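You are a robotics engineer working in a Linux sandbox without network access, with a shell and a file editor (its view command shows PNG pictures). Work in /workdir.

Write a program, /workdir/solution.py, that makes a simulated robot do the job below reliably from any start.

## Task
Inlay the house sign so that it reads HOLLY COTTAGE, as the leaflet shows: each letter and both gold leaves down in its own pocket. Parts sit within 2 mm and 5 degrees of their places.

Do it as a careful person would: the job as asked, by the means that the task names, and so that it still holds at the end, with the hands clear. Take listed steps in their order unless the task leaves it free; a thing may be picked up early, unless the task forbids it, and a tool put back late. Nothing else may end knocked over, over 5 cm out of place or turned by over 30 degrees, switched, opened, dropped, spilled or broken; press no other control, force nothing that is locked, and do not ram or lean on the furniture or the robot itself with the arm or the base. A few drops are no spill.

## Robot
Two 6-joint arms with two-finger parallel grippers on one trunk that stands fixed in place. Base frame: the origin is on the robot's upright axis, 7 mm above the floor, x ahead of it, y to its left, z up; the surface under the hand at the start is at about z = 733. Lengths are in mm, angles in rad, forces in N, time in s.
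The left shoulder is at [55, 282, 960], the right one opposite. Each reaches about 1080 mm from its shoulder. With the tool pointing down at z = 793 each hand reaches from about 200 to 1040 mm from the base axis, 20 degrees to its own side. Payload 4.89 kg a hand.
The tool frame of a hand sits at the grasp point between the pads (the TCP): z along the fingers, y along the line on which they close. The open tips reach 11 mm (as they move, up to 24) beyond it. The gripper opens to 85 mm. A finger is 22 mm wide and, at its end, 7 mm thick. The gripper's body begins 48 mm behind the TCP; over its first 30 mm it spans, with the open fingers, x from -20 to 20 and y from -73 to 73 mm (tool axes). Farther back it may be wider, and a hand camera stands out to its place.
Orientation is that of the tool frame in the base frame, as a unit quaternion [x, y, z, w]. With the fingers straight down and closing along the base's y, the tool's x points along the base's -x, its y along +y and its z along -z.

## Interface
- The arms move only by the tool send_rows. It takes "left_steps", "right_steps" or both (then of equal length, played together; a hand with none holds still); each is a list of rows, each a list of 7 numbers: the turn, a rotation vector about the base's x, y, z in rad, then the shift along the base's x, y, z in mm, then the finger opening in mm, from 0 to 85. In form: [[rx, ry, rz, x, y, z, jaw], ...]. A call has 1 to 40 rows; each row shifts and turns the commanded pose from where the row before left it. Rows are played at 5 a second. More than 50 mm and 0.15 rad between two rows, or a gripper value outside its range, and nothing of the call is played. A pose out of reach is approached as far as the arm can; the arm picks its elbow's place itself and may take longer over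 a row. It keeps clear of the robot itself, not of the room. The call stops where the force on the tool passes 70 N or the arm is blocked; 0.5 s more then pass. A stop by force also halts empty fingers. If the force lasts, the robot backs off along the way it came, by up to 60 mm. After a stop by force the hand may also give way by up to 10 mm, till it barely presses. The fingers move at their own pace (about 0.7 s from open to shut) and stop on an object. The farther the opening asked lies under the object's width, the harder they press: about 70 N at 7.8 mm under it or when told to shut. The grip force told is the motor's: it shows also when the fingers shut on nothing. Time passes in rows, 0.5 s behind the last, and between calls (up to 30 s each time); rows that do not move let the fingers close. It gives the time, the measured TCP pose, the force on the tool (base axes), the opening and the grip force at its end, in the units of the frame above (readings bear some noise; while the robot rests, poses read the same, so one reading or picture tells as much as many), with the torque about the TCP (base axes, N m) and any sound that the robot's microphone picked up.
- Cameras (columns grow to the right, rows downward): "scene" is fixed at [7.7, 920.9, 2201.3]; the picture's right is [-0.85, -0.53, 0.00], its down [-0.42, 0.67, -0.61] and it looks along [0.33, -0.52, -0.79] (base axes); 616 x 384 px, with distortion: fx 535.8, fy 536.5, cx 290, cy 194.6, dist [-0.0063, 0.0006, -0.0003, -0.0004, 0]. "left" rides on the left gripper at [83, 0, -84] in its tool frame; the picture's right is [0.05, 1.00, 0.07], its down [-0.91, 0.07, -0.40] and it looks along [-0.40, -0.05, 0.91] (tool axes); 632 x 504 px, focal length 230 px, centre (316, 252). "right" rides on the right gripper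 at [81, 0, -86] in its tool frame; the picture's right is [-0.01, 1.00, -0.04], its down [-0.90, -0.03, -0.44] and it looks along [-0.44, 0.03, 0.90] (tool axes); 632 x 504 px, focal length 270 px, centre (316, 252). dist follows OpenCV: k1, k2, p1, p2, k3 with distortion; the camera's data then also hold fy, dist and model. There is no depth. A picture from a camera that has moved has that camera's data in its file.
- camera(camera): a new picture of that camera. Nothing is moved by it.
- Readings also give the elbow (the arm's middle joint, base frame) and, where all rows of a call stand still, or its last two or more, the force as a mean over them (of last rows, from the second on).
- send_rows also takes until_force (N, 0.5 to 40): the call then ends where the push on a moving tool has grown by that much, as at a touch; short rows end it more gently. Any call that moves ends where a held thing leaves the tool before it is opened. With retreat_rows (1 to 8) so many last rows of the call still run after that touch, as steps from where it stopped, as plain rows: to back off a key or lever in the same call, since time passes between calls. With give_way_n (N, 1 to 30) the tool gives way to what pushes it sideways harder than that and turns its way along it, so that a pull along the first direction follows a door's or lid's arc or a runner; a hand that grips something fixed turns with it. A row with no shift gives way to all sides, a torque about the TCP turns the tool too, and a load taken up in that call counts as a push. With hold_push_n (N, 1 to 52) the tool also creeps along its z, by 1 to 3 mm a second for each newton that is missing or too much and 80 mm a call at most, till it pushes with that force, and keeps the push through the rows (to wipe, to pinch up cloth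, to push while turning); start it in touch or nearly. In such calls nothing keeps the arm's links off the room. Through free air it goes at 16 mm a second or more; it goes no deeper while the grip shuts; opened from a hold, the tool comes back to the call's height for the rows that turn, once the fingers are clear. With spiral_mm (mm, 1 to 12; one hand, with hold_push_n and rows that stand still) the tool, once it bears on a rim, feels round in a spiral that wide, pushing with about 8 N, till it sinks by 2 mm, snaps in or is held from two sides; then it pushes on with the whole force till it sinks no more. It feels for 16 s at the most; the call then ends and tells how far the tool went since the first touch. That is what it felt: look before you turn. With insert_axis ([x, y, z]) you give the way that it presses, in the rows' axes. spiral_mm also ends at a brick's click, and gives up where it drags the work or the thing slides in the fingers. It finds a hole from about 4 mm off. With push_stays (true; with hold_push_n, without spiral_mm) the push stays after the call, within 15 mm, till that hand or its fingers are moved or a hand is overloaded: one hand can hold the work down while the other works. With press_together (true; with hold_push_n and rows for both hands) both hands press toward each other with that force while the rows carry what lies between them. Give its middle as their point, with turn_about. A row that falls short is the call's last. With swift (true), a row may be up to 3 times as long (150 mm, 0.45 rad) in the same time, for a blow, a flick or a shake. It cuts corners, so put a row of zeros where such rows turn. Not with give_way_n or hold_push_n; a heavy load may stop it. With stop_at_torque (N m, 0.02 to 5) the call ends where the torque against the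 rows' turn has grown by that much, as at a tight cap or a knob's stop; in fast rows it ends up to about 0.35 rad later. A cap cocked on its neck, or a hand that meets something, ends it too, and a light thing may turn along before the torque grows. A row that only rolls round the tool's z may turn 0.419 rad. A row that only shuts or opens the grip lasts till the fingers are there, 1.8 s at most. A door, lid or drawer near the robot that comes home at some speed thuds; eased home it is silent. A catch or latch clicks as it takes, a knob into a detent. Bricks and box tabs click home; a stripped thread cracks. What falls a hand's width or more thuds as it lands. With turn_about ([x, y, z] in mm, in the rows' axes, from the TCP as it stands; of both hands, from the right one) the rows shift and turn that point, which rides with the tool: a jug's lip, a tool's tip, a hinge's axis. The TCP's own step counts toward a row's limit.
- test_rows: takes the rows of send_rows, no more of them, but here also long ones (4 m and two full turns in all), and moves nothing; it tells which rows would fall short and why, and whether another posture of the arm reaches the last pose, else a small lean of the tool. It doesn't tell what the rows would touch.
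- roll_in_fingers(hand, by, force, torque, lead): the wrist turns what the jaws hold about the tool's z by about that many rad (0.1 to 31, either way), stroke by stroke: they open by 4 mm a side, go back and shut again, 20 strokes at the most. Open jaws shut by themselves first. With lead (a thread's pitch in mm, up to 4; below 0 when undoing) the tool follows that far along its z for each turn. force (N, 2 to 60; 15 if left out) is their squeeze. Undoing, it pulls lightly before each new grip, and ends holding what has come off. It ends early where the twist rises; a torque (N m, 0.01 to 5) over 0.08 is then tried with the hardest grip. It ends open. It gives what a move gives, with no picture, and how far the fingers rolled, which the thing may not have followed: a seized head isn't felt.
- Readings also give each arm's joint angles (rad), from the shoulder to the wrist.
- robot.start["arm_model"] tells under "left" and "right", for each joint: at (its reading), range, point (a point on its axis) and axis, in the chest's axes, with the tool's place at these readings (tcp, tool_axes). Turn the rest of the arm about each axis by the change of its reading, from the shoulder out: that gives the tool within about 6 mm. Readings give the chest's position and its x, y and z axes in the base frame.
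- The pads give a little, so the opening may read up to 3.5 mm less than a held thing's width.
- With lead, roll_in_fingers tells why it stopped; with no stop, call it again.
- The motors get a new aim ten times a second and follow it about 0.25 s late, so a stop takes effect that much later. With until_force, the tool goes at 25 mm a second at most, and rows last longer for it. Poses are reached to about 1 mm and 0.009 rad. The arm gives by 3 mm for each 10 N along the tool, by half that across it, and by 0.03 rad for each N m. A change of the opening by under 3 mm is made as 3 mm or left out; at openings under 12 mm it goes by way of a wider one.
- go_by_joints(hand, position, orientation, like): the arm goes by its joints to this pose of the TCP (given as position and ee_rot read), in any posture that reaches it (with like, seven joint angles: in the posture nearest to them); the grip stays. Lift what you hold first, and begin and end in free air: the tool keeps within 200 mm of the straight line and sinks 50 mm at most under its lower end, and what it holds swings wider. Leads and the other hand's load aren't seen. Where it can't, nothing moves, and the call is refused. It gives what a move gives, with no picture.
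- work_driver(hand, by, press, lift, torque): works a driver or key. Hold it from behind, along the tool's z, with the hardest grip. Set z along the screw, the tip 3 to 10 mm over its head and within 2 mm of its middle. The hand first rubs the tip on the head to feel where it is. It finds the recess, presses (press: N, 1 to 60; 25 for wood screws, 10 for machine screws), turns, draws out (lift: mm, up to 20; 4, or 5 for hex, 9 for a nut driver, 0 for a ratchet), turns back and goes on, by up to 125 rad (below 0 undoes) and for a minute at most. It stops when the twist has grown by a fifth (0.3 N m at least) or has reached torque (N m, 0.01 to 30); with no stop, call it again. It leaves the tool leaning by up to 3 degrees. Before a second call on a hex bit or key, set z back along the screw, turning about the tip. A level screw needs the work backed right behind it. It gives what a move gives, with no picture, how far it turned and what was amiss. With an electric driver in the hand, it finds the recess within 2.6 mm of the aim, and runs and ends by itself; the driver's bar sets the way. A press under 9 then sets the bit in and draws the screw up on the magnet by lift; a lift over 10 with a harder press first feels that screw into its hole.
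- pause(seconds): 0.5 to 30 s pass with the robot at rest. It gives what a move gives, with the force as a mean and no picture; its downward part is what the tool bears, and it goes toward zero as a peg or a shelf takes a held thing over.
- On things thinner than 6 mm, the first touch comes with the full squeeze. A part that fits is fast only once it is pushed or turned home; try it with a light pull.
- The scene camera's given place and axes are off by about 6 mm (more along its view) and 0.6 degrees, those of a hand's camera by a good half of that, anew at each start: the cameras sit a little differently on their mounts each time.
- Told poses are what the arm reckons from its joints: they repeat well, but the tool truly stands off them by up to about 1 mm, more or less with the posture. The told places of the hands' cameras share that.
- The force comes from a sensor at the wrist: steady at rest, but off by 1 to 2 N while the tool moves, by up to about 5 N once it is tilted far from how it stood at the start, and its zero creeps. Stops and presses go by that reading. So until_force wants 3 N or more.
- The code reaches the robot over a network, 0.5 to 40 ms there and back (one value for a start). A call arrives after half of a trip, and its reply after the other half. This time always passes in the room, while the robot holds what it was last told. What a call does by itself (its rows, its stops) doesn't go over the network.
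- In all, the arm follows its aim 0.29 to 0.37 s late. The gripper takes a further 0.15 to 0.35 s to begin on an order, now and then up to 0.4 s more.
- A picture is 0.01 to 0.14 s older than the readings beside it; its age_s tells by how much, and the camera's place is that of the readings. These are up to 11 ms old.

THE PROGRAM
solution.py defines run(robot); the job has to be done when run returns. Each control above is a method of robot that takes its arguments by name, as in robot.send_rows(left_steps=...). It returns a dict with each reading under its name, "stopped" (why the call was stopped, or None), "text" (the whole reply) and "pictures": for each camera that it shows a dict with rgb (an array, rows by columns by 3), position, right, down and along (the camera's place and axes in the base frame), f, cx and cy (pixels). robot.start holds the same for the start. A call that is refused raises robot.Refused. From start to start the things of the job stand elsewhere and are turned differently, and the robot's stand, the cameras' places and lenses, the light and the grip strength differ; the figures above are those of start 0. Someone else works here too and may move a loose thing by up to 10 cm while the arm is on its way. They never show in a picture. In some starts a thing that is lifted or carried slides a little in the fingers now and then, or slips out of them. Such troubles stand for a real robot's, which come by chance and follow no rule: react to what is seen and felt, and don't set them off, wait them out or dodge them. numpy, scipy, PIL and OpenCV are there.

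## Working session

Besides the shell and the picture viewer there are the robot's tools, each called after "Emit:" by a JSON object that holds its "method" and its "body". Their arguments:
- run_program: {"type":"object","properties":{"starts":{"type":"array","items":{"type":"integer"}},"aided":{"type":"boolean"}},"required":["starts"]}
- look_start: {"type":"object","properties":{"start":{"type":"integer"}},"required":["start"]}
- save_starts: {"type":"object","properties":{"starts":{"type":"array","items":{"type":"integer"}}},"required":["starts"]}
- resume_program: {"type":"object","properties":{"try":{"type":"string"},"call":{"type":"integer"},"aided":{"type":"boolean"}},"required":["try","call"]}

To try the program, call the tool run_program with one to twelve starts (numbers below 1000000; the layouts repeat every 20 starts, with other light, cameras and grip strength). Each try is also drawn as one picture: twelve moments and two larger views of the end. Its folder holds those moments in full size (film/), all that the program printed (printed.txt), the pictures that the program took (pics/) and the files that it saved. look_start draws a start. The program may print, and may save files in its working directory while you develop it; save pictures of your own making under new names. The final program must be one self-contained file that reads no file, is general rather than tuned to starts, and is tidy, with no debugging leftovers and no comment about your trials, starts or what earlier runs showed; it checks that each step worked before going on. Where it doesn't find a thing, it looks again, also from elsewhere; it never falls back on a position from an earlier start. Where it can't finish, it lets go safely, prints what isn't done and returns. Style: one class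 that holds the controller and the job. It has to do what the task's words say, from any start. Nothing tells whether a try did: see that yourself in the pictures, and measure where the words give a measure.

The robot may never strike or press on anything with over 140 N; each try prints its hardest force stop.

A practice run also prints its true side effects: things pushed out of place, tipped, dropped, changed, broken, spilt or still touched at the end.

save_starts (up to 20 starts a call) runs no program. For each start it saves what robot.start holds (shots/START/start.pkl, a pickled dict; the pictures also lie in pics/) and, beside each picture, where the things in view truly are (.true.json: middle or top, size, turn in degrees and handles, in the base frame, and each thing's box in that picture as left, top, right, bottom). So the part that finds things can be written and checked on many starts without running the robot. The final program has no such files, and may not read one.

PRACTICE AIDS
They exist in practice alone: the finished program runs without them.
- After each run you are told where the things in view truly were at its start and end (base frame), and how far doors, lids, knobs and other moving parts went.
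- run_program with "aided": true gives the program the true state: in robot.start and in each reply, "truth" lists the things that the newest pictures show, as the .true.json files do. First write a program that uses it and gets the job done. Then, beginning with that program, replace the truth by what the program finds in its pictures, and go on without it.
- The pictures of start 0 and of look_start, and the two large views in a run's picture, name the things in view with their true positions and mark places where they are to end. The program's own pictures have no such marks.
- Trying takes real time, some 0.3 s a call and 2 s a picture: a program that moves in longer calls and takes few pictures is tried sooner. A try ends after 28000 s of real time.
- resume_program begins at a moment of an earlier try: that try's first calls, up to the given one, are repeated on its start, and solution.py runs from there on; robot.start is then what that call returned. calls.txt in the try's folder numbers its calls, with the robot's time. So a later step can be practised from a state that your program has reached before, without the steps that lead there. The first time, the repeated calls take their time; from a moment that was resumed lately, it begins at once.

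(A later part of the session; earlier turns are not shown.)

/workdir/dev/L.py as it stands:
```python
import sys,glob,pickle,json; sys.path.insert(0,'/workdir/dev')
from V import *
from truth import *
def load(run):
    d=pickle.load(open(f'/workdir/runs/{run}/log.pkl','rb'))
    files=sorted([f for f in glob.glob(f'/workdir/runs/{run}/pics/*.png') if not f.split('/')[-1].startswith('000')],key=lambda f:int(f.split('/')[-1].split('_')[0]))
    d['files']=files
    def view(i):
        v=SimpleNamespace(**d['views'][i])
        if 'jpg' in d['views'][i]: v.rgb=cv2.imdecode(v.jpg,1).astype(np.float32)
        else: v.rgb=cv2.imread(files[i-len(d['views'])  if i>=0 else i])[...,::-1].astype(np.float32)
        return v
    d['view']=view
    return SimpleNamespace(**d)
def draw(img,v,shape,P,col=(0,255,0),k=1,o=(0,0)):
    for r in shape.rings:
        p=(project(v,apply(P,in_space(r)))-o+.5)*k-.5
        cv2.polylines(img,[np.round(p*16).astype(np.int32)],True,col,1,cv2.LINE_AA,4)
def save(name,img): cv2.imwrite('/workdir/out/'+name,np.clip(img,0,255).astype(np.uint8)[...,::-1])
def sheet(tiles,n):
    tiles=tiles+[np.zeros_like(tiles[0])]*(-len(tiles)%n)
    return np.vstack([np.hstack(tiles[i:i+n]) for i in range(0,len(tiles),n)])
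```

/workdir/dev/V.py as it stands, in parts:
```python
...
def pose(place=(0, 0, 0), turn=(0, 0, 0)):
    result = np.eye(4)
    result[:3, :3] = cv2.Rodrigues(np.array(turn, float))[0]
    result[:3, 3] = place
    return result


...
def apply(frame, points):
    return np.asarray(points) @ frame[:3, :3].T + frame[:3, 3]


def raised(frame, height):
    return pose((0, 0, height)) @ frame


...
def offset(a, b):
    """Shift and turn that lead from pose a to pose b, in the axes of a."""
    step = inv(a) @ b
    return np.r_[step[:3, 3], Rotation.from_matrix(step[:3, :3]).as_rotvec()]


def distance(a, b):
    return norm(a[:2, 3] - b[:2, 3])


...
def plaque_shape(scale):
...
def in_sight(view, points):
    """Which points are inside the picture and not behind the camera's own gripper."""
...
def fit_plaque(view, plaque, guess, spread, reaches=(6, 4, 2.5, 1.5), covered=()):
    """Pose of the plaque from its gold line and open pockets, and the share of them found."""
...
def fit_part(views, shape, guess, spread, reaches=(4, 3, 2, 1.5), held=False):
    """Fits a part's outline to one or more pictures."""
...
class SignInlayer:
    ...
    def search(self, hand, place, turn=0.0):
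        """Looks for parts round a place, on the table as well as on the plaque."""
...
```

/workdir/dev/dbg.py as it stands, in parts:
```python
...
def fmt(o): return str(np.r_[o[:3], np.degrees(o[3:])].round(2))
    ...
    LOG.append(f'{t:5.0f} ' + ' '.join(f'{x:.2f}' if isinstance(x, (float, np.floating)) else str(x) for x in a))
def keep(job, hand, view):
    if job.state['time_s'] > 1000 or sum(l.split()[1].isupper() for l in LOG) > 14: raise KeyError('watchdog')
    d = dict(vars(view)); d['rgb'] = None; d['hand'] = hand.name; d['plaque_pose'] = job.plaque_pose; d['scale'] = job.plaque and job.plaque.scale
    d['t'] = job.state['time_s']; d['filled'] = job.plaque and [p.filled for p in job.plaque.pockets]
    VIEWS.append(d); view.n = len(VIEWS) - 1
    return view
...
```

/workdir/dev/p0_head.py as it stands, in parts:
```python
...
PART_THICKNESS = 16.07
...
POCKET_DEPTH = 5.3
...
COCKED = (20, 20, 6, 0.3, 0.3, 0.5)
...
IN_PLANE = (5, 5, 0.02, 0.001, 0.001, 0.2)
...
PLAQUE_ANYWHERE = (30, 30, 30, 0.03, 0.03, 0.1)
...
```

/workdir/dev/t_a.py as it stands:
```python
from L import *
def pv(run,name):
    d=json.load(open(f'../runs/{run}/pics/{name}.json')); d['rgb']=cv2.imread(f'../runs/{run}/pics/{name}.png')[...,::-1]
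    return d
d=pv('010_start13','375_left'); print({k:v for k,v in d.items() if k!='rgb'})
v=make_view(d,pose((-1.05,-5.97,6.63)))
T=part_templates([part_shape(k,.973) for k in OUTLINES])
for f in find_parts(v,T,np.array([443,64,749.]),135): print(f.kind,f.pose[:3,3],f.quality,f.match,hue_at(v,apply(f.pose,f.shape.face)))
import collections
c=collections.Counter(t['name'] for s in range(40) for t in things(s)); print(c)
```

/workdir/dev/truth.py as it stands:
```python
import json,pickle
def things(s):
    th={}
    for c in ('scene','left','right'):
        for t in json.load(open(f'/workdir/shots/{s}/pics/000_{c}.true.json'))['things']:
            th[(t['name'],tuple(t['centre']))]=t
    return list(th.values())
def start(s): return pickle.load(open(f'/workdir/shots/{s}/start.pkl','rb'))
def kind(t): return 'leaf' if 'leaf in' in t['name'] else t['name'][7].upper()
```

```bash
cd /workdir/runs && grep -h "leaflet\|detour" 011_*/log.txt | cut -c1-120; echo; awk '$1>=545 && $1<=553' 011_start20/log.txt | cut -c1-170; echo; awk '$1>=305 && $1<=345 || $1>=425 && $1<=480' 011_start28/log.txt | cut -c1-420
```

```text
   77 leaflet (array([934.7 , -39.36]), np.float64(185.66383376262405))
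   71 leaflet (array([863.69, 227.53]), np.float64(189.3002749071841))
  385   detour [-11.  18.  51.  84. 113.]
   71 leaflet (array([970.21, -26.16]), np.float64(155.2253892155645))
   80 leaflet (array([962.04,  53.62]), np.float64(206.06492921258607))
   70 leaflet (array([929.21, 142.52]), np.float64(160.25272855171673))
   66 leaflet (array([910.76, -21.17]), np.float64(176.07073136919217))

  547   seat [-0.56 -0.17  0.01  0.    0.    0.15] 0.84 free [-0.18 -0.17  0.83 -0.2  -0.05  0.11] 0.91
  549   plaque [-0.01 -0.29  0.38  0.   -0.01  0.01] 1.00
  553   seat [-0.85 -0.37  0.01 -0.   -0.    0.1 ] 0.84 free [-0.52 -0.57  0.69 -0.19 -0.19  0.13] 0.91
  553   seat [-0.69 -0.07  0.   -0.   -0.   -0.93] 0.78 free [-0.56 -0.11  0.5  -1.47 -0.28  0.75] 0.83
  553   seat [-0.57 -0.82  0.01  0.    0.01  0.08] 0.79 free [-0.62 -0.96  0.56  0.07  0.13  0.1 ] 0.87
  553   seat [-0.41 -0.76  0.01  0.    0.01  0.09] 0.80 free [-0.55 -0.88  0.44 -0.11  0.33  0.06] 0.88
  553   seat [-0.36  0.16 -0.   -0.   -0.    0.09] 0.69 free [-0.32  0.33 -0.13 -0.34 -0.58 -0.13] 0.69
  553   UNSEATED Y
  553   seat [-0.52 -0.28  0.   -0.    0.01 -0.29] 0.88 free [-0.21 -0.18  0.59  0.3   0.41 -0.38] 0.89
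  553   seat [-0.74 -0.41  0.   -0.   -0.01 -0.96] 0.84 free [-0.55 -0.33  0.49 -0.1  -0.56 -0.92] 0.87
  553   seat [-0.75  0.45  0.01 -0.    0.    0.2 ] 0.78 free [-0.64  0.6   0.64  0.13 -0.24  0.03] 0.86
  553   UNSEATED T
  553   seat [-0.57  0.36  0.01 -0.   -0.    0.14] 0.77 free [-0.63  0.5   0.56 -0.18  0.02 -0.  ] 0.86
  553   UNSEATED T
  553   seat [-0.48  0.7   0.    0.    0.01 -0.07] 0.81 free [-0.46  0.86  0.92 -0.04  0.77 -0.12] 0.72
  553   seat [ 0.11  0.64  0.   -0.   -0.    0.26] 0.76 free [ 0.07  0.79  0.78  0.29 -0.46  0.14] 0.78
  553   seat [-0.08  0.58  0.   -0.   -0.01  0.05] 0.71 free [-0.25  0.74  0.73  0.01 -0.41  0.1 ] 0.78
  553   UNSEATED E
  553   seat [-0.11  0.53 -0.    0.    0.   -0.05] 0.88 free [-0.01  0.5  -0.02  1.68  0.14 -0.07] 0.89
  553   seat [ 0.9   0.63  0.   -0.   -0.01 -0.24] 0.80 free [ 0.42  0.63  1.18  0.22 -0.71 -0.19] 0.85
  553 == Y
  553  plan left Y [622. -43.] sides 0 gcost 0.00 direct True 0.05

  307   held 43 [-0.18  0.19  0.    0.   -0.01 -0.35] 0.76 40.30
  307   plaque [ 0.22 -0.15  0.04  0.01 -0.01  0.  ] 0.98
  310   over [0.26 0.36]
  311   touch [0.46 0.23 4.73]
  314   push [0.41 0.12 4.53] [-2.1, -0.9, 8.1] 
  331   BLOCKED right [-3.19 -0.2   1.76  0.    0.01 -0.02] stopped in row 8 (right hand): the force on the tool passed its limit at 70 N (the readings are from after the [828.  -60.3 785.2]
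  331   spiral [ 3.47  0.02 -0.86] [0.6, 0.0, 2.3]  the force on the to
  335   plaque [-2.85 -0.9   0.18  0.01 -0.01 -0.49] 0.93
  335   seat [-0.21 -0.4   0.    0.    0.    1.14] 0.96 free [ 0.25 -0.4   0.83  0.1  -0.63  1.04] 0.97
  335 == T
  335  plan left T [729. 236.] sides 0 gcost 0.00 direct True 0.57
  425   scan 53 A(785,-368,21|0.96,0.81) E(826,-294,21|0.95,0.81) G(690,-298,14|0.92,0.53)
  425  plan right A [ 785. -368.] sides 0 gcost 0.00 direct True -0.89
  428   measure 54 [-0.01  0.09 -0.1  -0.55  0.14  0.08] tilt 0.46 h 6.21 0.96 [0.96]
  433   grip 39.40 39.10 42.10 [0.5, 0.2, 0.6]
  434   BLOCKED right [ -40.74 -261.16   -2.88    0.     -0.     -1.47] stopped in row 5 (right hand): the held thing left the tool; the commanded pose is now the measured one [ 773.6 -321.7  821.7]
  434   LOST A [ 773.6 -321.7  821.7] 29.30  joints allow a turn about the tool's z of: [4.538, -1.396]
  439   scan 55 A(779,-364,23|0.95,0.59) E(825,-294,24|0.96,0.58) C(787,-138,43|0.83,0.68) G(692,-300,22|0.83,0.35)
  439   scan 55 E(826,-294,22|0.98,0.84) A(779,-364,21|0.97,0.75) G(690,-299,14|0.94,0.68)
  439  plan right A [ 779. -364.] sides 0 gcost 0.00 direct True 0.12
  446   scan 56 E(826,-294,21|0.97,0.78) A(779,-364,21|0.96,0.80) G(690,-298,13|0.94,0.70)
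  446  plan right A [ 779. -364.] sides 0 gcost 0.00 direct True -0.88
  449   measure 57 [-0.07  0.13 -0.65 -1.54  0.11  0.22] tilt 0.28 h 5.90 0.96 [0.95]
  454   grip 39.40 39.10 42.90 [0.6, 0.4, 0.4]
  459   held 58 [ 0.51  0.18  0.   -0.    0.   -0.31] 0.79 39.10
  459   plaque [ 0.18 -0.14  0.08  0.01  0.   -0.22] 0.97
  462   over [-0.44  0.8 ]
  463   touch [-0.54  0.8   5.02]
  466   push [-0.51  0.84  4.92] [-1.3, -1.2, 9.0] 
```

```bash
cd /workdir/runs && awk '$1>=575 && $1<=750' 011_start33/log.txt | cut -c1-260 | grep -v "scan [0-9]* $"
```

```text
  579   scan 66 E(802,-316,22|0.98,0.84) leaf(856,-316,24|0.96,0.83)
  579  plan right E [ 802. -316.] sides 0 gcost 0.00 direct False 4.36
  582   measure 67 [-0.07 -0.04 -0.31  0.3  -0.68 -0.  ] tilt 0.13 h 6.21 0.93 [0.95]
  588   grip 41.81 41.60 81.50 [0.3, 0.5, 0.7]
  590   BLOCKED right [-210.23 -282.7   -22.8     0.01   -0.     -0.12] stopped in row 5 (right hand): the held thing left the tool; the commanded pose is now the measured one [ 748.9 -243.7  816.2]
  590   LOST E [ 748.9 -243.7  816.2] 31.90 0, -395.9, 1281.9]
  593   scan 68 E(798,-313,28|0.86,0.63) leaf(849,-311,33|0.87,0.58)
  593   scan 68 E(801,-315,22|0.94,0.80) leaf(856,-315,23|0.89,0.70)
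  593  plan right E [ 801. -315.] sides 0 gcost 0.00 direct False 5.36
  597   scan 69 leaf(856,-316,24|0.98,0.85) E(801,-315,22|0.97,0.87)
  597  plan right E [ 801. -315.] sides 0 gcost 0.00 direct False 4.36
  600   measure 70 [-0.02 -0.1  -0.24  0.27  0.08  0.03] tilt 0.31 h 6.17 0.94 [0.92]
  606   grip 41.81 41.60 81.90 [0.4, 1.0, 0.0]
  617  plan left E [538.  39.] sides 0 gcost 0.00 direct True 0.50
  627   scan 71 E(538,39,15|0.98,0.88)
  627  plan left E [538.  39.] sides 0 gcost 0.00 direct True -0.90
  630   measure 72 [ 0.05 -0.15  0.46  0.08 -0.21  0.07] tilt 1.08 h -0.36 0.89 [0.86]
  636   grip 41.81 41.60 81.10 [0.0, 0.4, 0.8]
  640   held 73 [-0.44 -0.05 -0.   -0.   -0.01 -0.  ] 0.67 41.60
  640   plaque [-0.3  -0.08  0.16  0.   -0.   -0.02] 0.96
  643   over [0.86 0.32]
  645   touch [0.66 0.12 3.91]
  647   push [ 0.72 -0.02 -0.69] [-0.9, 0.3, 8.2] 
  652   plaque [ 0.07  0.23  0.47  0.   -0.01 -0.01] 0.99
  652   seat [ 0.15 -0.48  0.   -0.    0.    0.1 ] 0.95 free [ 0.34 -0.48  0.25 -0.    0.22  0.11] 0.95
  652 == leaf
  652  plan left leaf [924. 455.] sides -11 gcost 0.00 direct True 0.09
  658   PHANTOM
  661   scan 76 leaf(925,455,24|0.90,0.74)
  661  plan left leaf [925. 455.] sides -11 gcost 0.00 direct True 0.09
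  665   scan 77 leaf(925,455,25|0.89,0.76)
  665  plan left leaf [925. 455.] sides -11 gcost 0.00 direct True -0.91
  667   measure 78 [ 0.35 -0.52  1.46 -2.46  5.34  1.57] tilt 12.89 h 10.58 0.90 [0.89 0.78]
  673   grip 26.28 26.40 73.00 [-0.3, 0.5, 1.2]
  677   held 79 [-0.36 -0.02 -0.    0.    0.    1.  ] 0.88 26.40
  677   plaque [ 0.44  0.05 -0.    0.   -0.    0.05] 1.00
  680   over [ 0.84 -0.33]
  681   touch [ 0.64 -0.33  5.08]
  684   push [ 0.27 -0.22  4.68] [-2.4, 0.5, 7.5] 
  700   spiral [3.01 2.74 0.48] [-4.8, 3.8, 9.2] 
  706   plaque [ 3.08 -2.85  0.02  0.   -0.   -0.14] 1.00
  706   seat [ 0.06  0.37  0.   -0.    0.   -0.09] 0.98 free [ 0.94  0.25  1.5  -0.19 -0.25 -0.13] 0.98
  706 == leaf
  706  plan right leaf [ 856. -316.] sides 11 gcost 0.00 direct False 5.34
  716   scan 81 leaf(856,-316,24|0.99,0.83)
  716  plan right leaf [ 856. -316.] sides 11 gcost 0.00 direct False 4.34
  719   measure 82 [ 0.2   0.01 -1.25 -0.    0.53  0.01] tilt 0.30 h 6.89 0.96 [0.97 0.79]
  725   grip 26.27 26.40 72.00 [0.3, 0.4, 0.7]
  735  plan left leaf [491. -33.] sides 11 gcost 0.00 direct True 0.51
  746   scan 83 leaf(490,-32,15|0.98,0.70)
  746  plan left leaf [490. -32.] sides 11 gcost 0.00 direct True -0.89
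  749   measure 84 [-0.01 -0.02  0.07  0.33 -0.59  0.07] tilt 0.57 h -0.12 0.92 [0.95 0.8 ]
```

```bash
cd /workdir/dev && cat > st.py <<'E'
import sys,glob,re,numpy as np
np.set_printoptions(suppress=True,precision=2,linewidth=200)
def arr(l): return np.array(re.search(r'\[([^\]]*)\]',l).group(1).split(),float)
def inserts(pat):
    out=[]
    for f in sorted(glob.glob(f'/workdir/runs/{pat}/log.txt')):
        cur=None
        for l in open(f):
            w=l.split()
            if len(w)<2: continue
            if w[1]=='plan': pl=w
            if w[1] in('held','SLID'): cur=dict(run=f.split('/')[-2],t=w[0],hand=pl[2],kind=pl[3],sides=pl[pl.index('sides')+1],gcost=pl[pl.index('gcost')+1],view=int(w[2]),held=arr(l),q=float(w[-2])); out.append(cur)
            if cur is not None and w[1] in('over','touch','push','spiral','seat') and w[1] not in cur: cur[w[1]]=arr(l)
            if cur is not None and w[1]=='plaque' and 'seat' not in cur: cur['plq0' if 'plq0' not in cur else 'plq1']=arr(l)
    return out
if __name__=='__main__':
    import collections
    for pat in sys.argv[1:]:
        I=[i for i in inserts(pat) if 'touch' in i]
        c=collections.Counter((i['run'],'spiral' if 'spiral' in i else 'push' if 'push' in i else 'direct') for i in I)
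        for r in sorted({i['run'] for i in I}): print(r,[c[r,k] for k in('direct','push','spiral')])
        for i in I:
            if 'spiral' in i: print(i['run'][4:],i['t'],i['hand'],i['kind'],i['sides'],i['view'],'held',i['held'][[0,1,5]],i['q'],'plq',i['plq0'][[0,1,5]],'touch',i['touch'],'sp',i['spiral'])
E
python3 st.py '01[01]_*'
```

```text
010_start0 [10, 3, 1]
010_start13 [11, 2, 0]
010_start6 [11, 3, 0]
011_start20 [7, 3, 4]
011_start25 [9, 4, 3]
011_start28 [4, 6, 5]
011_start33 [6, 3, 5]
011_start36 [9, 1, 4]
011_start37 [9, 2, 3]
start0 394 left G 0 57 held [ 0.44 -0.45  0.27] 0.82 plq [-0.07 -0.2  -0.  ] touch [ 0.09 -0.15  5.59] sp [ 2.72 -1.06 -0.9 ]
start20 201 left L 0 28 held [ 0.27  0.53 -0.36] 0.79 plq [ 0.52 -0.4  -0.25] touch [-0.63  0.49  5.31] sp [-0.37 -0.37  0.13]
start20 404 left G 0 56 held [ 0.02  0.21 -0.11] 0.83 plq [0.1  0.18 0.02] touch [-0.11 -1.03  5.18] sp [-0.8   0.64 -0.12]
start20 443 right E 0 60 held [0.33 0.26 0.19] 0.72 plq [-1.55 -0.82  0.29] touch [1.   0.19 4.96] sp [-1.45  0.12 -0.14]
start20 474 right leaf 11 64 held [-0.26 -0.3   0.06] 0.87 plq [-0.35 -0.06 -0.02] touch [-0.15  0.14  4.91] sp [-2.95  2.8   0.23]
start25 191 left L 0 28 held [ 0.42 -0.07  0.63] 0.66 plq [0.04 0.59 0.01] touch [-0.09 -0.17  3.31] sp [ 1.83 -1.66 -1.5 ]
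start25 522 left E 0 74 held [-0.21 -0.24  0.12] 0.55 plq [ 0.66  0.82 -0.  ] touch [ 0.61 -0.11  4.72] sp [-0.16  1.67 -0.28]
start25 643 left T 0 96 held [-0.38 -0.11 -0.01] 0.65 plq [0.06 0.16 0.02] touch [-0.14 -0.06  5.5 ] sp [-4.75  0.08  0.9 ]
start28 307 right O 0 43 held [-0.18  0.19 -0.35] 0.76 plq [ 0.22 -0.15  0.  ] touch [0.46 0.23 4.73] sp [ 3.47  0.02 -0.86]
start28 358 left T 0 47 held [ 0.18  0.38 -0.22] 0.77 plq [-0.55  0.09  0.23] touch [ 0.29 -0.46  3.94] sp [-2.14  1.97 -0.46]
start28 459 right A 0 58 held [ 0.51  0.18 -0.31] 0.79 plq [ 0.18 -0.14 -0.22] touch [-0.54  0.8   5.02] sp [-1.46  3.62 -0.27]
start28 622 right leaf 11 76 held [-0.28  0.12 -0.61] 0.74 plq [-0.68 -0.02 -0.05] touch [0.33 0.41 4.99] sp [-3.45 -0.08 -0.09]
start28 670 right Y 0 83 held [ 0.88  0.11 -0.37] 0.72 plq [-0.76  0.06 -0.  ] touch [0.55 0.3  6.15] sp [-3.19 -2.    1.24]
start33 181 left L 0 27 held [-0.22  0.54 -0.06] 0.75 plq [ 0.25 -0.17  0.03] touch [ 0.22 -0.12  5.08] sp [-2.62  1.68 -0.32]
start33 232 right L 0 31 held [0.57 0.86 0.07] 0.69 plq [-0.58 -0.03  0.01] touch [ 1.1  -0.02  5.07] sp [-1.14  1.66 -0.44]
start33 284 right Y 0 36 held [-0.17  0.35 -0.06] 0.65 plq [-0.15 -0.16 -0.02] touch [0.79 0.31 3.93] sp [ 0.03  1.3  -0.58]
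start33 388 left T 0 48 held [-0.86 -0.81  0.11] 0.76 plq [ 0.05 -0.45 -0.05] touch [-0.75  0.73  5.17] sp [-1.17 -2.4   0.71]
start33 677 left leaf -11 79 held [-0.36 -0.02  1.  ] 0.88 plq [0.44 0.05 0.05] touch [ 0.64 -0.33  5.08] sp [3.01 2.74 0.48]
start36 316 left T 0 44 held [-0.21 -0.02 -0.04] 0.61 plq [-0.29 -1.24  0.03] touch [0.24 0.62 3.89] sp [ 0.26  0.93 -1.31]
start36 349 left T 90 48 held [ 0.51 -0.13 -0.06] 0.5 plq [-0.15  0.19 -0.03] touch [-0.34 -0.13  4.79] sp [ 0.69  3.76 -0.45]
start36 424 right G 0 56 held [-0.51 -0.08  0.56] 0.8 plq [ 0.29 -0.35 -0.08] touch [ 0.31 -1.01  4.46] sp [-0.27  0.08 -0.93]
start36 529 right leaf -11 68 held [ 0.03 -0.11  0.14] 0.86 plq [ 0.77 -1.57 -0.15] touch [-0.83 -0.6   4.38] sp [ 0.43  0.09 -1.22]
start37 171 left H 90 23 held [-0.21  0.26 -0.14] 0.65 plq [-0.34  0.04 -0.28] touch [ 1.07 -0.51  4.16] sp [ 0.77  0.22 -1.05]
start37 491 left G 0 65 held [ 0.38 -0.17 -0.03] 0.77 plq [ 0.08  0.52 -0.29] touch [-0.13  0.16  5.56] sp [-3.28  0.99  0.36]
start37 609 left leaf -11 77 held [-1.14  0.53  0.28] 0.72 plq [-0.24  0.3  -0.23] touch [ 0.65 -0.03  4.5 ] sp [-0.8   2.99 -0.07]
```

```bash
cd /workdir/dev && grep "calib " ../runs/01[01]_*/log.txt | cut -c9-160; python3 - <<'E'
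from st import *
from truth import *
I=inserts('01[01]_*')
for r in sorted({i['run'] for i in I}):
    for h in ('left','right'):
        J=[i for i in I if i['run']==r and i['hand']==h and 'touch' in i]
        print(r,h,len(J),'q',np.mean([i['q'] for i in J]).round(2),'touch rms',np.sqrt(np.mean([i['touch'][:2]**2 for i in J],0)),'direct',sum('push' not in i for i in J),'sp',sum('spiral' in i for i in J))
print({k for s in range(40) for c in('left','right') for k in start(s)['pictures'][c]})
print(things(20)[1])
E
grep -n "3[01][0-9]\.\|33[0-9]\." ../runs/011_start28/calls.txt | tail -14
```

```text
010_start0/log.txt:   33 calib left [ 1.27  0.65 -9.34 -0.01 -0.   -0.  ] [702.25 -15.96 756.51] 1.0014 0.50
010_start0/log.txt:   86 calib right [ 1.79 -3.09 -8.1   0.    0.    0.  ] [701.62 -16.1  756.82] 0.9993 0.50
010_start13/log.txt:   40 calib left [-1.05 -5.97  6.63  0.   -0.   -0.  ] [801.78  68.83 756.12] 0.9728 0.78
010_start13/log.txt:   90 calib right [-3.66 -0.85 -7.13 -0.    0.   -0.  ] [802.13  68.82 756.72] 0.9734 0.74
010_start6/log.txt:   33 calib left [-1.75 -3.68  0.84 -0.   -0.    0.  ] [ 722.18 -177.02  765.42] 0.8835 0.60
010_start6/log.txt:   78 calib right [-6.33 -3.87 -1.81 -0.   -0.   -0.  ] [ 722.32 -177.51  765.82] 0.8824 0.75
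011_start20/log.txt:   33 calib left [-0.41  1.72  1.89  0.01 -0.01  0.  ] [702.38 -15.97 756.32] 1.0 0.57
011_start20/log.txt:   77 calib right [-0.84 -0.93  0.63  0.   -0.01 -0.  ] [703.52 -16.09 756.62] 0.9982 0.91
011_start25/log.txt:   32 calib left [-4.21  0.88  8.29 -0.    0.    0.  ] [727.68 235.01 771.12] 0.8999 0.59
011_start25/log.txt:   71 calib right [-2.4   1.24 -3.32  0.   -0.    0.  ] [727.6  234.49 769.91] 0.9013 0.95
011_start28/log.txt:   35 calib left [-3.99 -0.1   3.85 -0.    0.    0.  ] [ 751.71 -108.31  762.82] 0.9149 0.66
011_start28/log.txt:   71 calib right [-2.   -0.34  0.37 -0.01 -0.    0.  ] [ 751.57 -107.78  761.72] 0.9172 0.87
011_start33/log.txt:   40 calib left [-1.96  0.1  -1.86 -0.    0.   -0.  ] [801.84  69.56 756.72] 0.9737 0.61
011_start33/log.txt:   80 calib right [-0.39  0.15 -0.52  0.   -0.   -0.  ] [802.16  69.14 756.82] 0.9733 0.52
011_start36/log.txt:   33 calib left [-5.29 -0.06  1.99  0.   -0.   -0.  ] [699.96  57.02 754.62] 0.9653 0.84
011_start36/log.txt:   70 calib right [ 0.34  4.01 -1.09  0.    0.   -0.  ] [699.64  57.18 754.91] 0.9658 0.59
011_start37/log.txt:   32 calib left [-1.58 -0.98  0.99  0.   -0.    0.  ] [773.29 -28.11 763.52] 0.9544 1.21
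011_start37/log.txt:   66 calib right [ 2.2  -0.27  2.86 -0.   -0.01 -0.  ] [773.17 -28.38 763.22] 0.9534 1.39
010_start0 left 9 q 0.79 touch rms [0.3  0.35] direct 7 sp 1
010_start0 right 5 q 0.76 touch rms [0.57 0.18] direct 3 sp 0
010_start13 left 11 q 0.79 touch rms [0.29 0.38] direct 9 sp 0
010_start13 right 2 q 0.86 touch rms [0.26 0.23] direct 2 sp 0
010_start6 left 4 q 0.75 touch rms [0.42 0.14] direct 3 sp 0
010_start6 right 10 q 0.76 touch rms [0.32 0.24] direct 8 sp 0
011_start20 left 9 q 0.81 touch rms [0.43 0.45] direct 4 sp 2
011_start20 right 5 q 0.8 touch rms [0.51 0.27] direct 3 sp 2
011_start25 left 16 q 0.69 touch rms [0.3  0.37] direct 9 sp 3
011_start25 right 0 q nan touch rms nan direct 0 sp 0
011_start28 left 3 q 0.74 touch rms [0.24 0.53] direct 2 sp 1
011_start28 right 12 q 0.74 touch rms [0.36 0.32] direct 2 sp 4
011_start33 left 12 q 0.79 touch rms [0.42 0.28] direct 6 sp 3
011_start33 right 2 q 0.67 touch rms [0.96 0.22] direct 0 sp 2
011_start36 left 8 q 0.74 touch rms [0.29 0.45] direct 5 sp 2
011_start36 right 6 q 0.77 touch rms [0.46 0.49] direct 4 sp 2
011_start37 left 6 q 0.69 touch rms [0.54 0.36] direct 2 sp 3
011_start37 right 8 q 0.79 touch rms [0.22 0.41] direct 7 sp 0
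{'rgb', 'down', 'age_s', 'f', 'cx', 'cy', 'along', 'right', 'position'}
{'name': 'letter h inlay', 'centre': [793.0, -253.0, 747.0], 'size': [36.0, 43.0, 16.0], 'yaw': -170.0, 'tilt': 0, 'foot_top_z': [739.0, 755.0], 'box': [326, 272, 354, 298]}
165:165 301.0 s send_rows
166:166 302.9 s send_rows
167:167 306.8 s send_rows
168:168 306.8 s camera
169:169 307.9 s send_rows
170:170 309.6 s send_rows
171:171 311.2 s send_rows
172:172 313.5 s send_rows
173:173 330.8 s send_rows
174:174 332.7 s send_rows
175:175 333.6 s send_rows
176:176 335.1 s send_rows
177:177 335.1 s camera
178:178 336.3 s send_rows
numpy/_core/fromnumeric.py:3860: RuntimeWarning: Mean of empty slice.
  return _methods._mean(a, axis=axis, dtype=dtype,
numpy/_core/_methods.py:144: RuntimeWarning: invalid value encountered in scalar divide
  ret = ret.dtype.type(ret / rcount)
```

```bash
cd /workdir/runs && diff 010_start13/solution.py 011_start33/solution.py | grep '^[<>]' | grep -v "^> *$" | cut -c1-110 | awk 'NR<=14'; cd ../dev; python3 t_h.py 011_start33:27 011_start33:48 011_start33:79 011_start28:43 011_start28:58 011_start36:48 011_start37:65 011_start25:74 011_start20:64
```

```text
< # Balls round the open fingers, a held part, the gripper, its camera and the wrist: x, y, z, radius.
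< HAND_BALLS = np.array([(0, 45, 5, 14), (0, -45, 5, 14), (0, 0, 20, 28), (0, 55, -45, 24),
<                        (0, -55, -45, 24), (0, 0, -120, 48), (83, 0, -95, 38), (0, 0, -240, 65)])
> # Balls (x, y, z, radius) round the gripper, its camera and the wrist, and round the open fingers
> # and a held part as well.
> BODY_BALLS = np.array([(0, 55, -45, 24), (0, -55, -45, 24), (0, 0, -120, 48), (83, 0, -95, 38),
>                        (0, 0, -240, 65)])
> HAND_BALLS = np.vstack([BODY_BALLS, [(0, 45, 5, 14), (0, -45, 5, 14), (0, 0, 20, 28)]])
>     def part_in(self, pocket):
>         return SimpleNamespace(kind=pocket.kind, shape=pocket.shape, pose=self.seat(pocket),
>                                examiner=None)
<         return [SimpleNamespace(shape=pocket.shape, pose=self.seat(pocket))
<                 for pocket in self.plaque.pockets if pocket.filled]
>         return [self.part_in(pocket) for pocket in self.plaque.pockets if pocket.filled]
011_start33 27 L 0 [ -5.46   0.74  -0.33  -2.9  -18.58   3.38] 0.77
011_start33 48 T 0 [-1.69 -0.8   0.09  1.16 -0.37 -0.75] 0.76
011_start33 79 leaf -11 [ 0.22 -0.1  -0.35  0.32  0.34  0.97] 0.89
011_start28 43 O 0 [-0.23 -0.14  0.72 -0.3   0.68 -0.7 ] 0.78
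011_start28 58 A 0 [ 0.39  0.21 -0.05 -0.71 -0.05  0.03] 0.79
011_start36 48 T 90 [ 0.19 -0.11 -0.    4.13  1.02  1.93] 0.59
011_start37 65 G 0 [-0.13 -0.17 -0.22  0.55 -0.66 -0.24] 0.82
011_start25 74 E 0 [-5.58  0.53 -2.99 -3.7  -0.38  0.84] 0.45
011_start20 64 leaf 11 [-0.73 -0.24 -0.18  0.04 -0.05  0.03] 0.88
```

View /workdir/out/a.png

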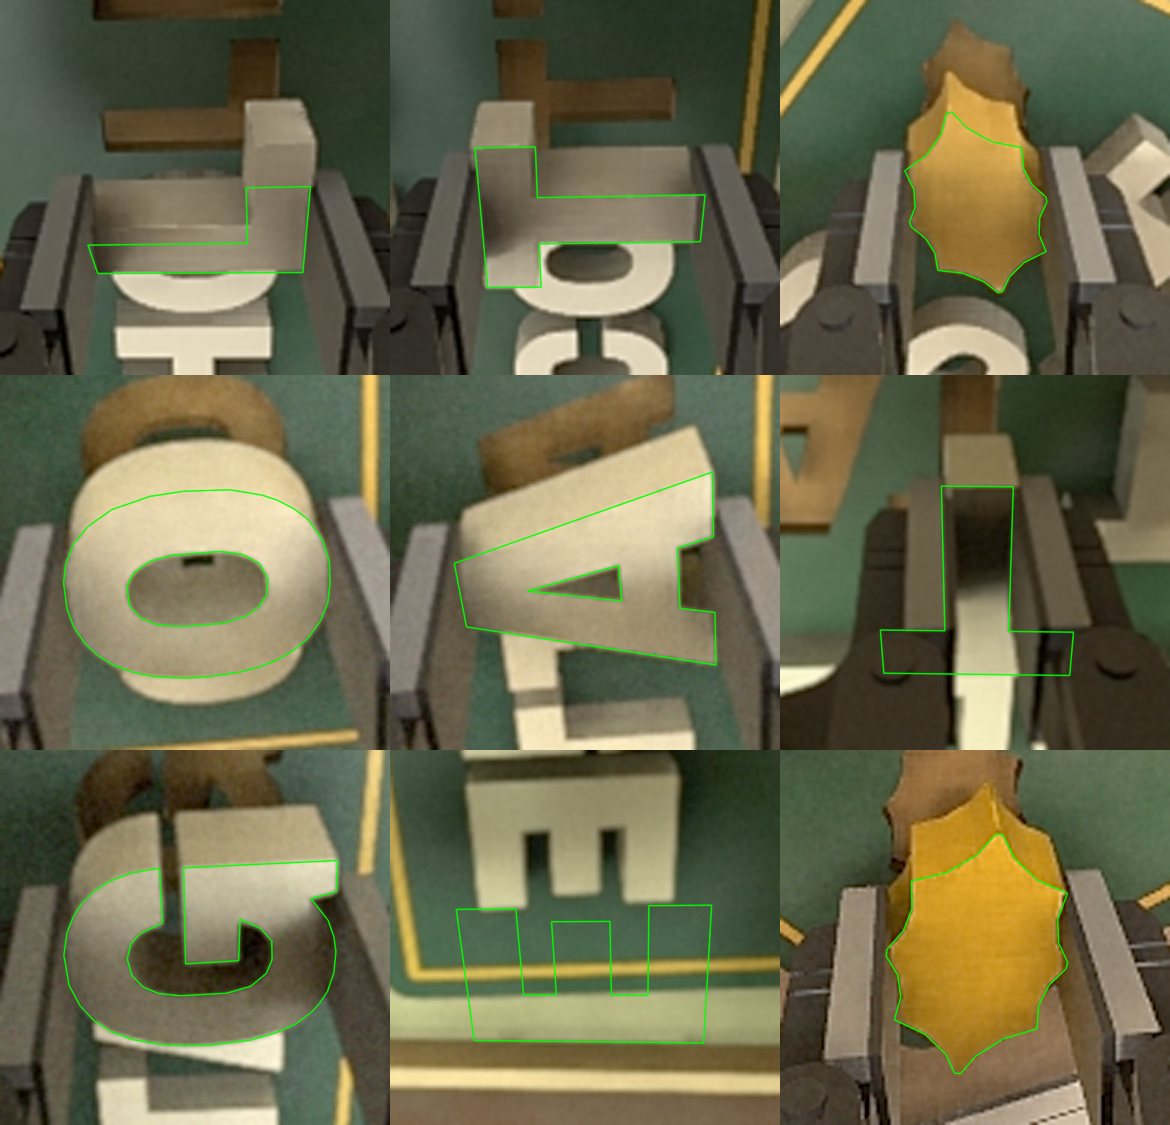

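```bash
cd /workdir/dev && sed -i 's/def keep(job, hand, view):/def keep(job, hand, view):\n    view = keep2(job, hand, view)\n    if job.state["time_s"] > 1400 or sum(l.split()[1].isupper() for l in LOG) > 25: raise KeyError("watchdog")\n    return view\ndef keep2(job, hand, view):/; /> 1000 or/d' dbg.py && cat > t_in.py <<'E'
from L import *
import re
for run in ['011_start20','011_start25','011_start28','011_start33','011_start36','011_start37']:
    R=load(run)
    if run.endswith('25'): R.files.pop()
    L=open(f'../runs/{run}/log.txt').read().split('\n')
    ts=[int(L[i].split()[0]) for i in range(len(L)-2) if ' seat ' in L[i] and (' seat ' in L[i+1] or ' seat ' in L[i+2])]
    i=[k for k,v in enumerate(R.views) if abs(v['t']-ts[0])<.6][0]
    vs=[R.view(i-1),R.view(i)]; P=vs[1].plaque_pose; pl=plaque_shape(R.scale)
    seat=lambda p,P=P: raised(P@p.pose,(PART_THICKNESS-POCKET_DEPTH)*R.scale)
    if len(sys.argv)>1:
        for v in vs:
            F,q=fit_plaque(v,pl,P,PLAQUE_ANYWHERE,(4,2.5,1.5),covered=[SimpleNamespace(shape=p.shape,pose=seat(p)) for p in pl.pockets]); print('  ',fmt(offset(P,F)),q); v.pose=P@inv(F)@v.pose; v.tool=P@inv(F)@v.tool
    rows=[]
    for p in pl.pockets:
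        r=[]
        for S in (seat(p),raised(seat(p),-4.5),seat(p)@pose((0,0,-2.3),(0.11,0,0))):
            f=fit_part(vs,p.shape,S,COCKED,(6,4,3,2,1.5)); m=offset(S,f.pose); r+=[f.quality,norm(m[:2]),m[2],norm(m[3:5])]
        rows.append(r)
    rows=np.array(rows); print(run,'base',distance(vs[0].pose,vs[1].pose).round(),vs[0].f,'\n min',rows.min(0),'\n max',rows.max(0))
E
python3 t_in.py; python3 t_in.py 1
```

```text
011_start20 base 1.0 230.0 
 min [0. 0. 0. 0. 0. 0. 0. 0. 0. 0. 0. 0.] 
 max [0.82 1.49 1.87 0.03 0.83 6.05 9.91 0.22 0.82 1.19 3.8  0.11]
011_start25 base 1.0 262.4 
 min [ 0.    0.   -0.47  0.    0.    0.    0.    0.    0.    0.    0.    0.  ] 
 max [0.98 1.43 2.8  0.08 0.98 1.26 7.04 0.12 0.98 1.66 4.9  0.13]
011_start28 base 5.0 260.6 
 min [ 0.    0.   -8.47  0.    0.    0.   -9.39  0.    0.    0.   -0.5   0.  ] 
 max [ 0.85 11.51  8.06  0.18  0.68 23.22 16.84  0.52  0.85 11.79  9.63  0.23]
011_start33 base 1.0 225.9 
 min [ 0.    0.   -0.55  0.    0.    0.   -0.22  0.    0.    0.   -0.36  0.  ] 
 max [0.92 2.92 1.9  0.03 0.92 3.23 5.89 0.19 0.92 3.02 3.69 0.11]
011_start36 base 3.0 281.1 
 min [ 0.    0.   -0.91  0.    0.    0.    0.    0.    0.    0.    0.    0.  ] 
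 max [0.82 1.6  0.86 0.03 0.82 3.56 5.25 0.21 0.82 1.84 2.94 0.11]
011_start37 base 5.0 254.6 
 min [ 0.    0.   -0.75  0.    0.    0.   -2.54  0.    0.    0.   -5.09  0.  ] 
 max [0.65 4.2  1.67 0.12 0.65 4.01 5.96 0.13 0.65 4.39 3.62 0.13]
   [-0.   -0.03  0.31 -0.03  0.03  0.02] 1.0
   [-0.07 -0.38  0.21 -0.05  0.02  0.05] 1.0
011_start20 base 1.0 230.0 
 min [ 0.    0.   -0.14  0.    0.    0.    0.    0.    0.    0.    0.    0.  ] 
 max [ 0.82  1.61  1.74  0.03  0.83  7.1  10.59  0.22  0.82  1.39  3.64  0.11]
   [ 0.07  0.   -0.16  0.01  0.02 -0.01] 0.9316239316239316
   [ 0.16 -0.03 -0.13  0.06 -0.   -0.01] 1.0
011_start25 base 1.0 262.4 
 min [ 0.    0.   -0.54  0.    0.    0.    0.    0.    0.    0.   -0.09  0.  ] 
 max [0.99 1.47 2.81 0.04 0.99 1.3  7.03 0.04 0.99 1.57 4.91 0.13]
   [ 0.06  0.02  0.35 -0.07 -0.04  0.03] 1.0
   [ 3.18 -0.43  0.35 -0.09 -0.03 -0.18] 0.9925925925925926
011_start28 base 2.0 260.6 
 min [  0.     0.    -0.12   0.     0.     0.   -11.81   0.     0.     0.     0.     0.  ] 
 max [ 0.96  5.34  2.8   0.15  0.96 16.8   8.86  0.52  0.96  7.46  4.34  0.23]
   [0.02 0.05 0.51 0.   0.1  0.01] 1.0
   [ 0.11  0.13 -0.07 -0.   -0.04  0.02] 1.0
011_start33 base 1.0 225.9 
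 min [ 0.    0.   -0.58  0.    0.    0.   -0.26  0.    0.    0.   -0.35  0.  ] 
 max [0.93 2.72 1.88 0.03 0.93 3.29 5.69 0.19 0.93 2.83 3.69 0.13]
   [0.01 0.   0.09 0.06 0.01 0.01] 1.0
   [-0.09 -0.03 -0.33  0.04 -0.03  0.08] 1.0
011_start36 base 4.0 281.1 
 min [ 0.    0.   -0.73  0.    0.    0.    0.    0.    0.    0.    0.    0.  ] 
 max [0.82 1.17 0.7  0.01 0.82 3.63 4.77 0.21 0.82 0.91 2.68 0.11]
   [ 0.13 -0.03  0.23 -0.01  0.07  0.01] 0.9206349206349206
   [-2.76  0.62  0.16 -0.03  0.04 -0.18] 0.9036144578313253
011_start37 base 2.0 254.6 
 min [ 0.    0.   -1.05  0.    0.    0.    0.    0.    0.    0.    0.    0.  ] 
 max [0.96 1.62 1.59 0.03 0.96 1.49 5.96 0.03 0.96 1.72 3.75 0.14]
```

```bash
cd /workdir/dev && python3 - <<'E'
s=open('t_in.py').read()
s=s.replace("if ' seat ' in L[i] and (' seat ' in L[i+1] or ' seat ' in L[i+2])]","if ' seat ' in L[i] and sum(l[:12]==L[i][:12] for l in L)>10]")
open('t_in.py','w').write(s)
E
python3 t_in.py; python3 t_in.py 1
```

```text
011_start20 base 119.0 230.0 
 min [ 0.71  0.36 -0.27  0.    0.71  0.39  4.21  0.    0.71  0.48  1.97  0.09] 
 max [0.94 0.97 0.71 0.02 0.94 0.97 4.88 0.02 0.94 1.19 2.76 0.12]
011_start25 base 117.0 262.4 
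 min [ 0.61  0.14 -0.91  0.    0.53  0.15  0.14  0.    0.63  0.32  1.4   0.1 ] 
 max [0.89 1.02 2.69 0.03 0.9  1.02 6.85 0.28 0.9  0.99 4.8  0.14]
011_start28 base 119.0 260.6 
 min [0.61 0.26 0.   0.   0.61 0.26 4.5  0.   0.59 0.18 0.95 0.07] 
 max [0.98 0.63 2.88 0.07 0.98 0.56 6.53 0.05 0.98 0.62 3.6  0.17]
011_start33 base 115.0 225.9 
 min [ 0.9   0.1  -0.01  0.    0.65  0.18 -4.3   0.    0.9   0.2   2.33  0.1 ] 
 max [0.97 0.75 0.49 0.02 0.97 4.65 4.99 0.12 0.97 0.76 2.74 0.12]
011_start36 base 93.0 281.1 
 min [ 0.27  0.3  -0.65  0.    0.26  0.35  2.04  0.    0.27  0.2  -0.    0.01] 
 max [0.98 1.1  0.27 0.04 0.98 1.47 5.2  0.11 0.98 1.86 3.24 0.15]
011_start37 base 86.0 254.6 
 min [ 0.79  0.23 -0.14  0.    0.79  0.23  4.35  0.    0.79  0.4   2.12  0.1 ] 
 max [0.99 0.82 0.51 0.02 0.99 0.82 4.99 0.02 0.99 0.97 2.75 0.12]
   [-0.31 -0.22  0.43  0.03 -0.04 -0.01] 1.0
   [-0.19  0.43  0.31  0.   -0.03  0.  ] 1.0
011_start20 base 119.0 230.0 
 min [ 0.76  0.23 -0.06  0.    0.75  0.22  4.33  0.    0.76  0.24  2.07  0.1 ] 
 max [1.   0.72 0.36 0.01 1.   0.72 4.7  0.02 1.   0.67 2.49 0.12]
   [-0.19  0.2  -0.2  -0.02 -0.04  0.02] 1.0
   [-0.07 -0.69 -0.04  0.   -0.02  0.01] 1.0
011_start25 base 117.0 262.4 
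 min [ 0.63  0.08 -0.19  0.    0.63  0.08  1.46  0.    0.63  0.14  2.06  0.1 ] 
 max [0.99 0.98 2.95 0.05 0.99 0.84 7.11 0.22 0.99 0.97 5.08 0.12]
   [ 0.08  0.05  0.28 -0.03 -0.06  0.01] 1.0
   [ 0.02 -0.08  0.12  0.01 -0.08  0.  ] 1.0
011_start28 base 120.0 260.6 
 min [ 0.61  0.25 -0.08  0.    0.61  0.26  4.41  0.    0.59  0.21  0.58  0.07] 
 max [0.98 0.57 2.72 0.07 0.98 0.55 6.36 0.05 0.98 0.64 3.32 0.17]
   [ 0.03 -0.13  0.14  0.06 -0.03 -0.02] 1.0
   [-0.11 -0.49  0.08  0.09 -0.02 -0.03] 1.0
011_start33 base 115.0 225.9 
 min [ 0.97  0.21 -0.15  0.    0.67  0.2  -5.43  0.    0.97  0.11  2.1   0.11] 
 max [0.99 0.63 0.21 0.01 0.99 5.07 4.71 0.14 0.99 0.83 2.44 0.11]
   [-0.26 -0.15  0.15  0.1  -0.06 -0.03] 0.9940119760479041
   [ 0.25 -0.46 -0.07 -0.01  0.03 -0.05] 1.0
011_start36 base 92.0 281.1 
 min [ 0.27  0.05 -0.6   0.01  0.26  0.06  2.08  0.01  0.33  0.18  1.01  0.08] 
 max [0.98 1.08 1.98 0.06 0.98 1.07 6.43 0.06 0.98 0.96 4.28 0.15]
   [-0.03  0.04  0.26 -0.1   0.01  0.  ] 1.0
   [ 0.16  0.15  0.06 -0.04  0.06 -0.  ] 1.0
011_start37 base 86.0 254.6 
 min [ 0.85  0.29 -0.08  0.    0.85  0.29  4.42  0.    0.85  0.3   2.17  0.1 ] 
 max [0.99 0.75 0.49 0.02 0.99 0.75 4.97 0.02 0.99 0.84 2.81 0.12]
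```

```bash
cd /workdir/dev && python3 - <<'E'
s=open('t_in.py').read()
s=s.replace("""        r=[]
""","""        r=[]
        ws=[v for v in vs if in_sight(v,apply(seat(p),p.shape.points)).mean()>.9 and distance(v.pose,seat(p))<1.1*(v.pose[2,3]-P[2,3])]
        if len(ws)<int(sys.argv[1]): continue
""")
s=s.replace("f=fit_part(vs,p.shape,S,COCKED,(6,4,3,2,1.5)); m=offset(S,f.pose); r+=[f.quality,norm(m[:2]),m[2],norm(m[3:5])]","f=fit_part(ws,p.shape,S,COCKED,(6,4,3,2,1.5)); g=fit_part(ws,p.shape,S,IN_PLANE,(3,2,1.5)); m=offset(S,g.pose); r+=[g.quality,f.quality-g.quality,norm(m[:2]),g.quality>max(.65,f.quality-.08) and norm(m[:2])<1.3]")
s=s.replace("vs[0].f,","len(rows),rows.mean(0)[3::4],")
open('t_in.py','w').write(s)
E
python3 t_in.py 2 | grep -v "^   "; python3 t_in.py 1 | grep base
```

```text
011_start20 base 119.0 6 [1. 0. 0.] 
 min [0.96 0.   0.34 1.   0.36 0.43 0.47 0.   0.57 0.3  0.11 0.  ] 
 max [0.99 0.01 0.71 1.   0.56 0.61 1.87 0.   0.68 0.4  1.04 0.  ]
011_start25 base 117.0 9 [1. 0. 0.] 
 min [ 0.95 -0.    0.1   1.    0.29  0.29  0.73  0.    0.39  0.34  0.14  0.  ] 
 max [0.98 0.01 0.44 1.   0.64 0.67 2.69 0.   0.63 0.57 1.86 0.  ]
011_start28 base 120.0 6 [1. 0. 0.] 
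 min [0.94 0.   0.3  1.   0.3  0.45 0.29 0.   0.45 0.28 0.17 0.  ] 
 max [0.98 0.01 0.57 1.   0.52 0.66 1.79 0.   0.69 0.53 1.2  0.  ]
011_start33 base 115.0 13 [1. 0. 0.] 
 min [0.97 0.   0.25 1.   0.41 0.02 0.15 0.   0.39 0.28 0.09 0.  ] 
 max [0.99 0.01 0.6  1.   0.7  0.57 2.64 0.   0.7  0.59 1.13 0.  ]
011_start36 base 92.0 6 [0.17 0.   0.  ] 
 min [0.74 0.08 0.27 0.   0.39 0.39 0.24 0.   0.45 0.24 0.28 0.  ] 
 max [0.9  0.19 0.65 1.   0.54 0.59 2.35 0.   0.69 0.52 0.95 0.  ]
011_start37 base 86.0 11 [1. 0. 0.] 
 min [ 0.94 -0.    0.27  1.    0.31  0.4   0.46  0.    0.48  0.28  0.35  0.  ] 
 max [0.99 0.03 0.63 1.   0.58 0.66 3.57 0.   0.71 0.48 2.08 0.  ]
011_start20 base 119.0 14 [1.   0.07 0.07] 
011_start25 base 117.0 13 [1. 0. 0.] 
011_start28 base 120.0 14 [1.   0.   0.07] 
011_start33 base 115.0 14 [1. 0. 0.] 
011_start36 base 92.0 12 [0.58 0.   0.08] 
011_start37 base 86.0 13 [1. 0. 0.] 
```

```bash
cd /workdir/dev && sed -e "s/for run in .*/for run in ['011_start36']:/; s/m=offset(S,g.pose);/m=offset(S,g.pose); (not r) and print(p.kind,fmt(offset(S,f.pose)),f.quality,g.quality);/" t_in.py > t_a.py && cat >> t_a.py <<'E'
tiles=[]
for v in vs:
    img=cv2.resize(v.rgb,None,fx=1.4,fy=1.4).clip(0,255).astype(np.uint8)
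    for p in pl.pockets: draw(img,v,p.shape,seat(p),(255,0,0),1.4)
    tiles.append(img)
save('a.png',sheet(tiles,2))
E
python3 t_a.py 2
```

```text
   [-0.26 -0.15  0.15  0.1  -0.06 -0.03] 0.9940119760479041
   [ 0.25 -0.46 -0.07 -0.01  0.03 -0.05] 1.0
H [ 0.9  -0.59  1.13  0.21 -0.55 -0.03] 0.9339399351267101 0.8141767951485567
O [ 0.27 -0.53  1.15 -0.22 -0.83  0.36] 0.945142312782761 0.8025983295288472
L [ 0.05 -0.51  0.72 -0.72  3.46  0.49] 0.9257869161109518 0.7389870834550637
O [ 0.21  0.37  0.88  0.26 -0.41 -0.22] 0.9753378733049132 0.8993666875870475
T [-0.1   0.25  1.09  0.74 -0.02 -0.16] 0.9731649747594281 0.8554429291835655
T [-0.38  0.51  1.12  0.59  0.04 -0.02] 0.9612976754362891 0.7685637030337913
011_start36 base 92.0 6 [0.17 0.   0.  ] 
 min [0.74 0.08 0.27 0.   0.39 0.39 0.24 0.   0.45 0.24 0.28 0.  ] 
 max [0.9  0.19 0.65 1.   0.54 0.59 2.35 0.   0.69 0.52 0.95 0.  ]
```

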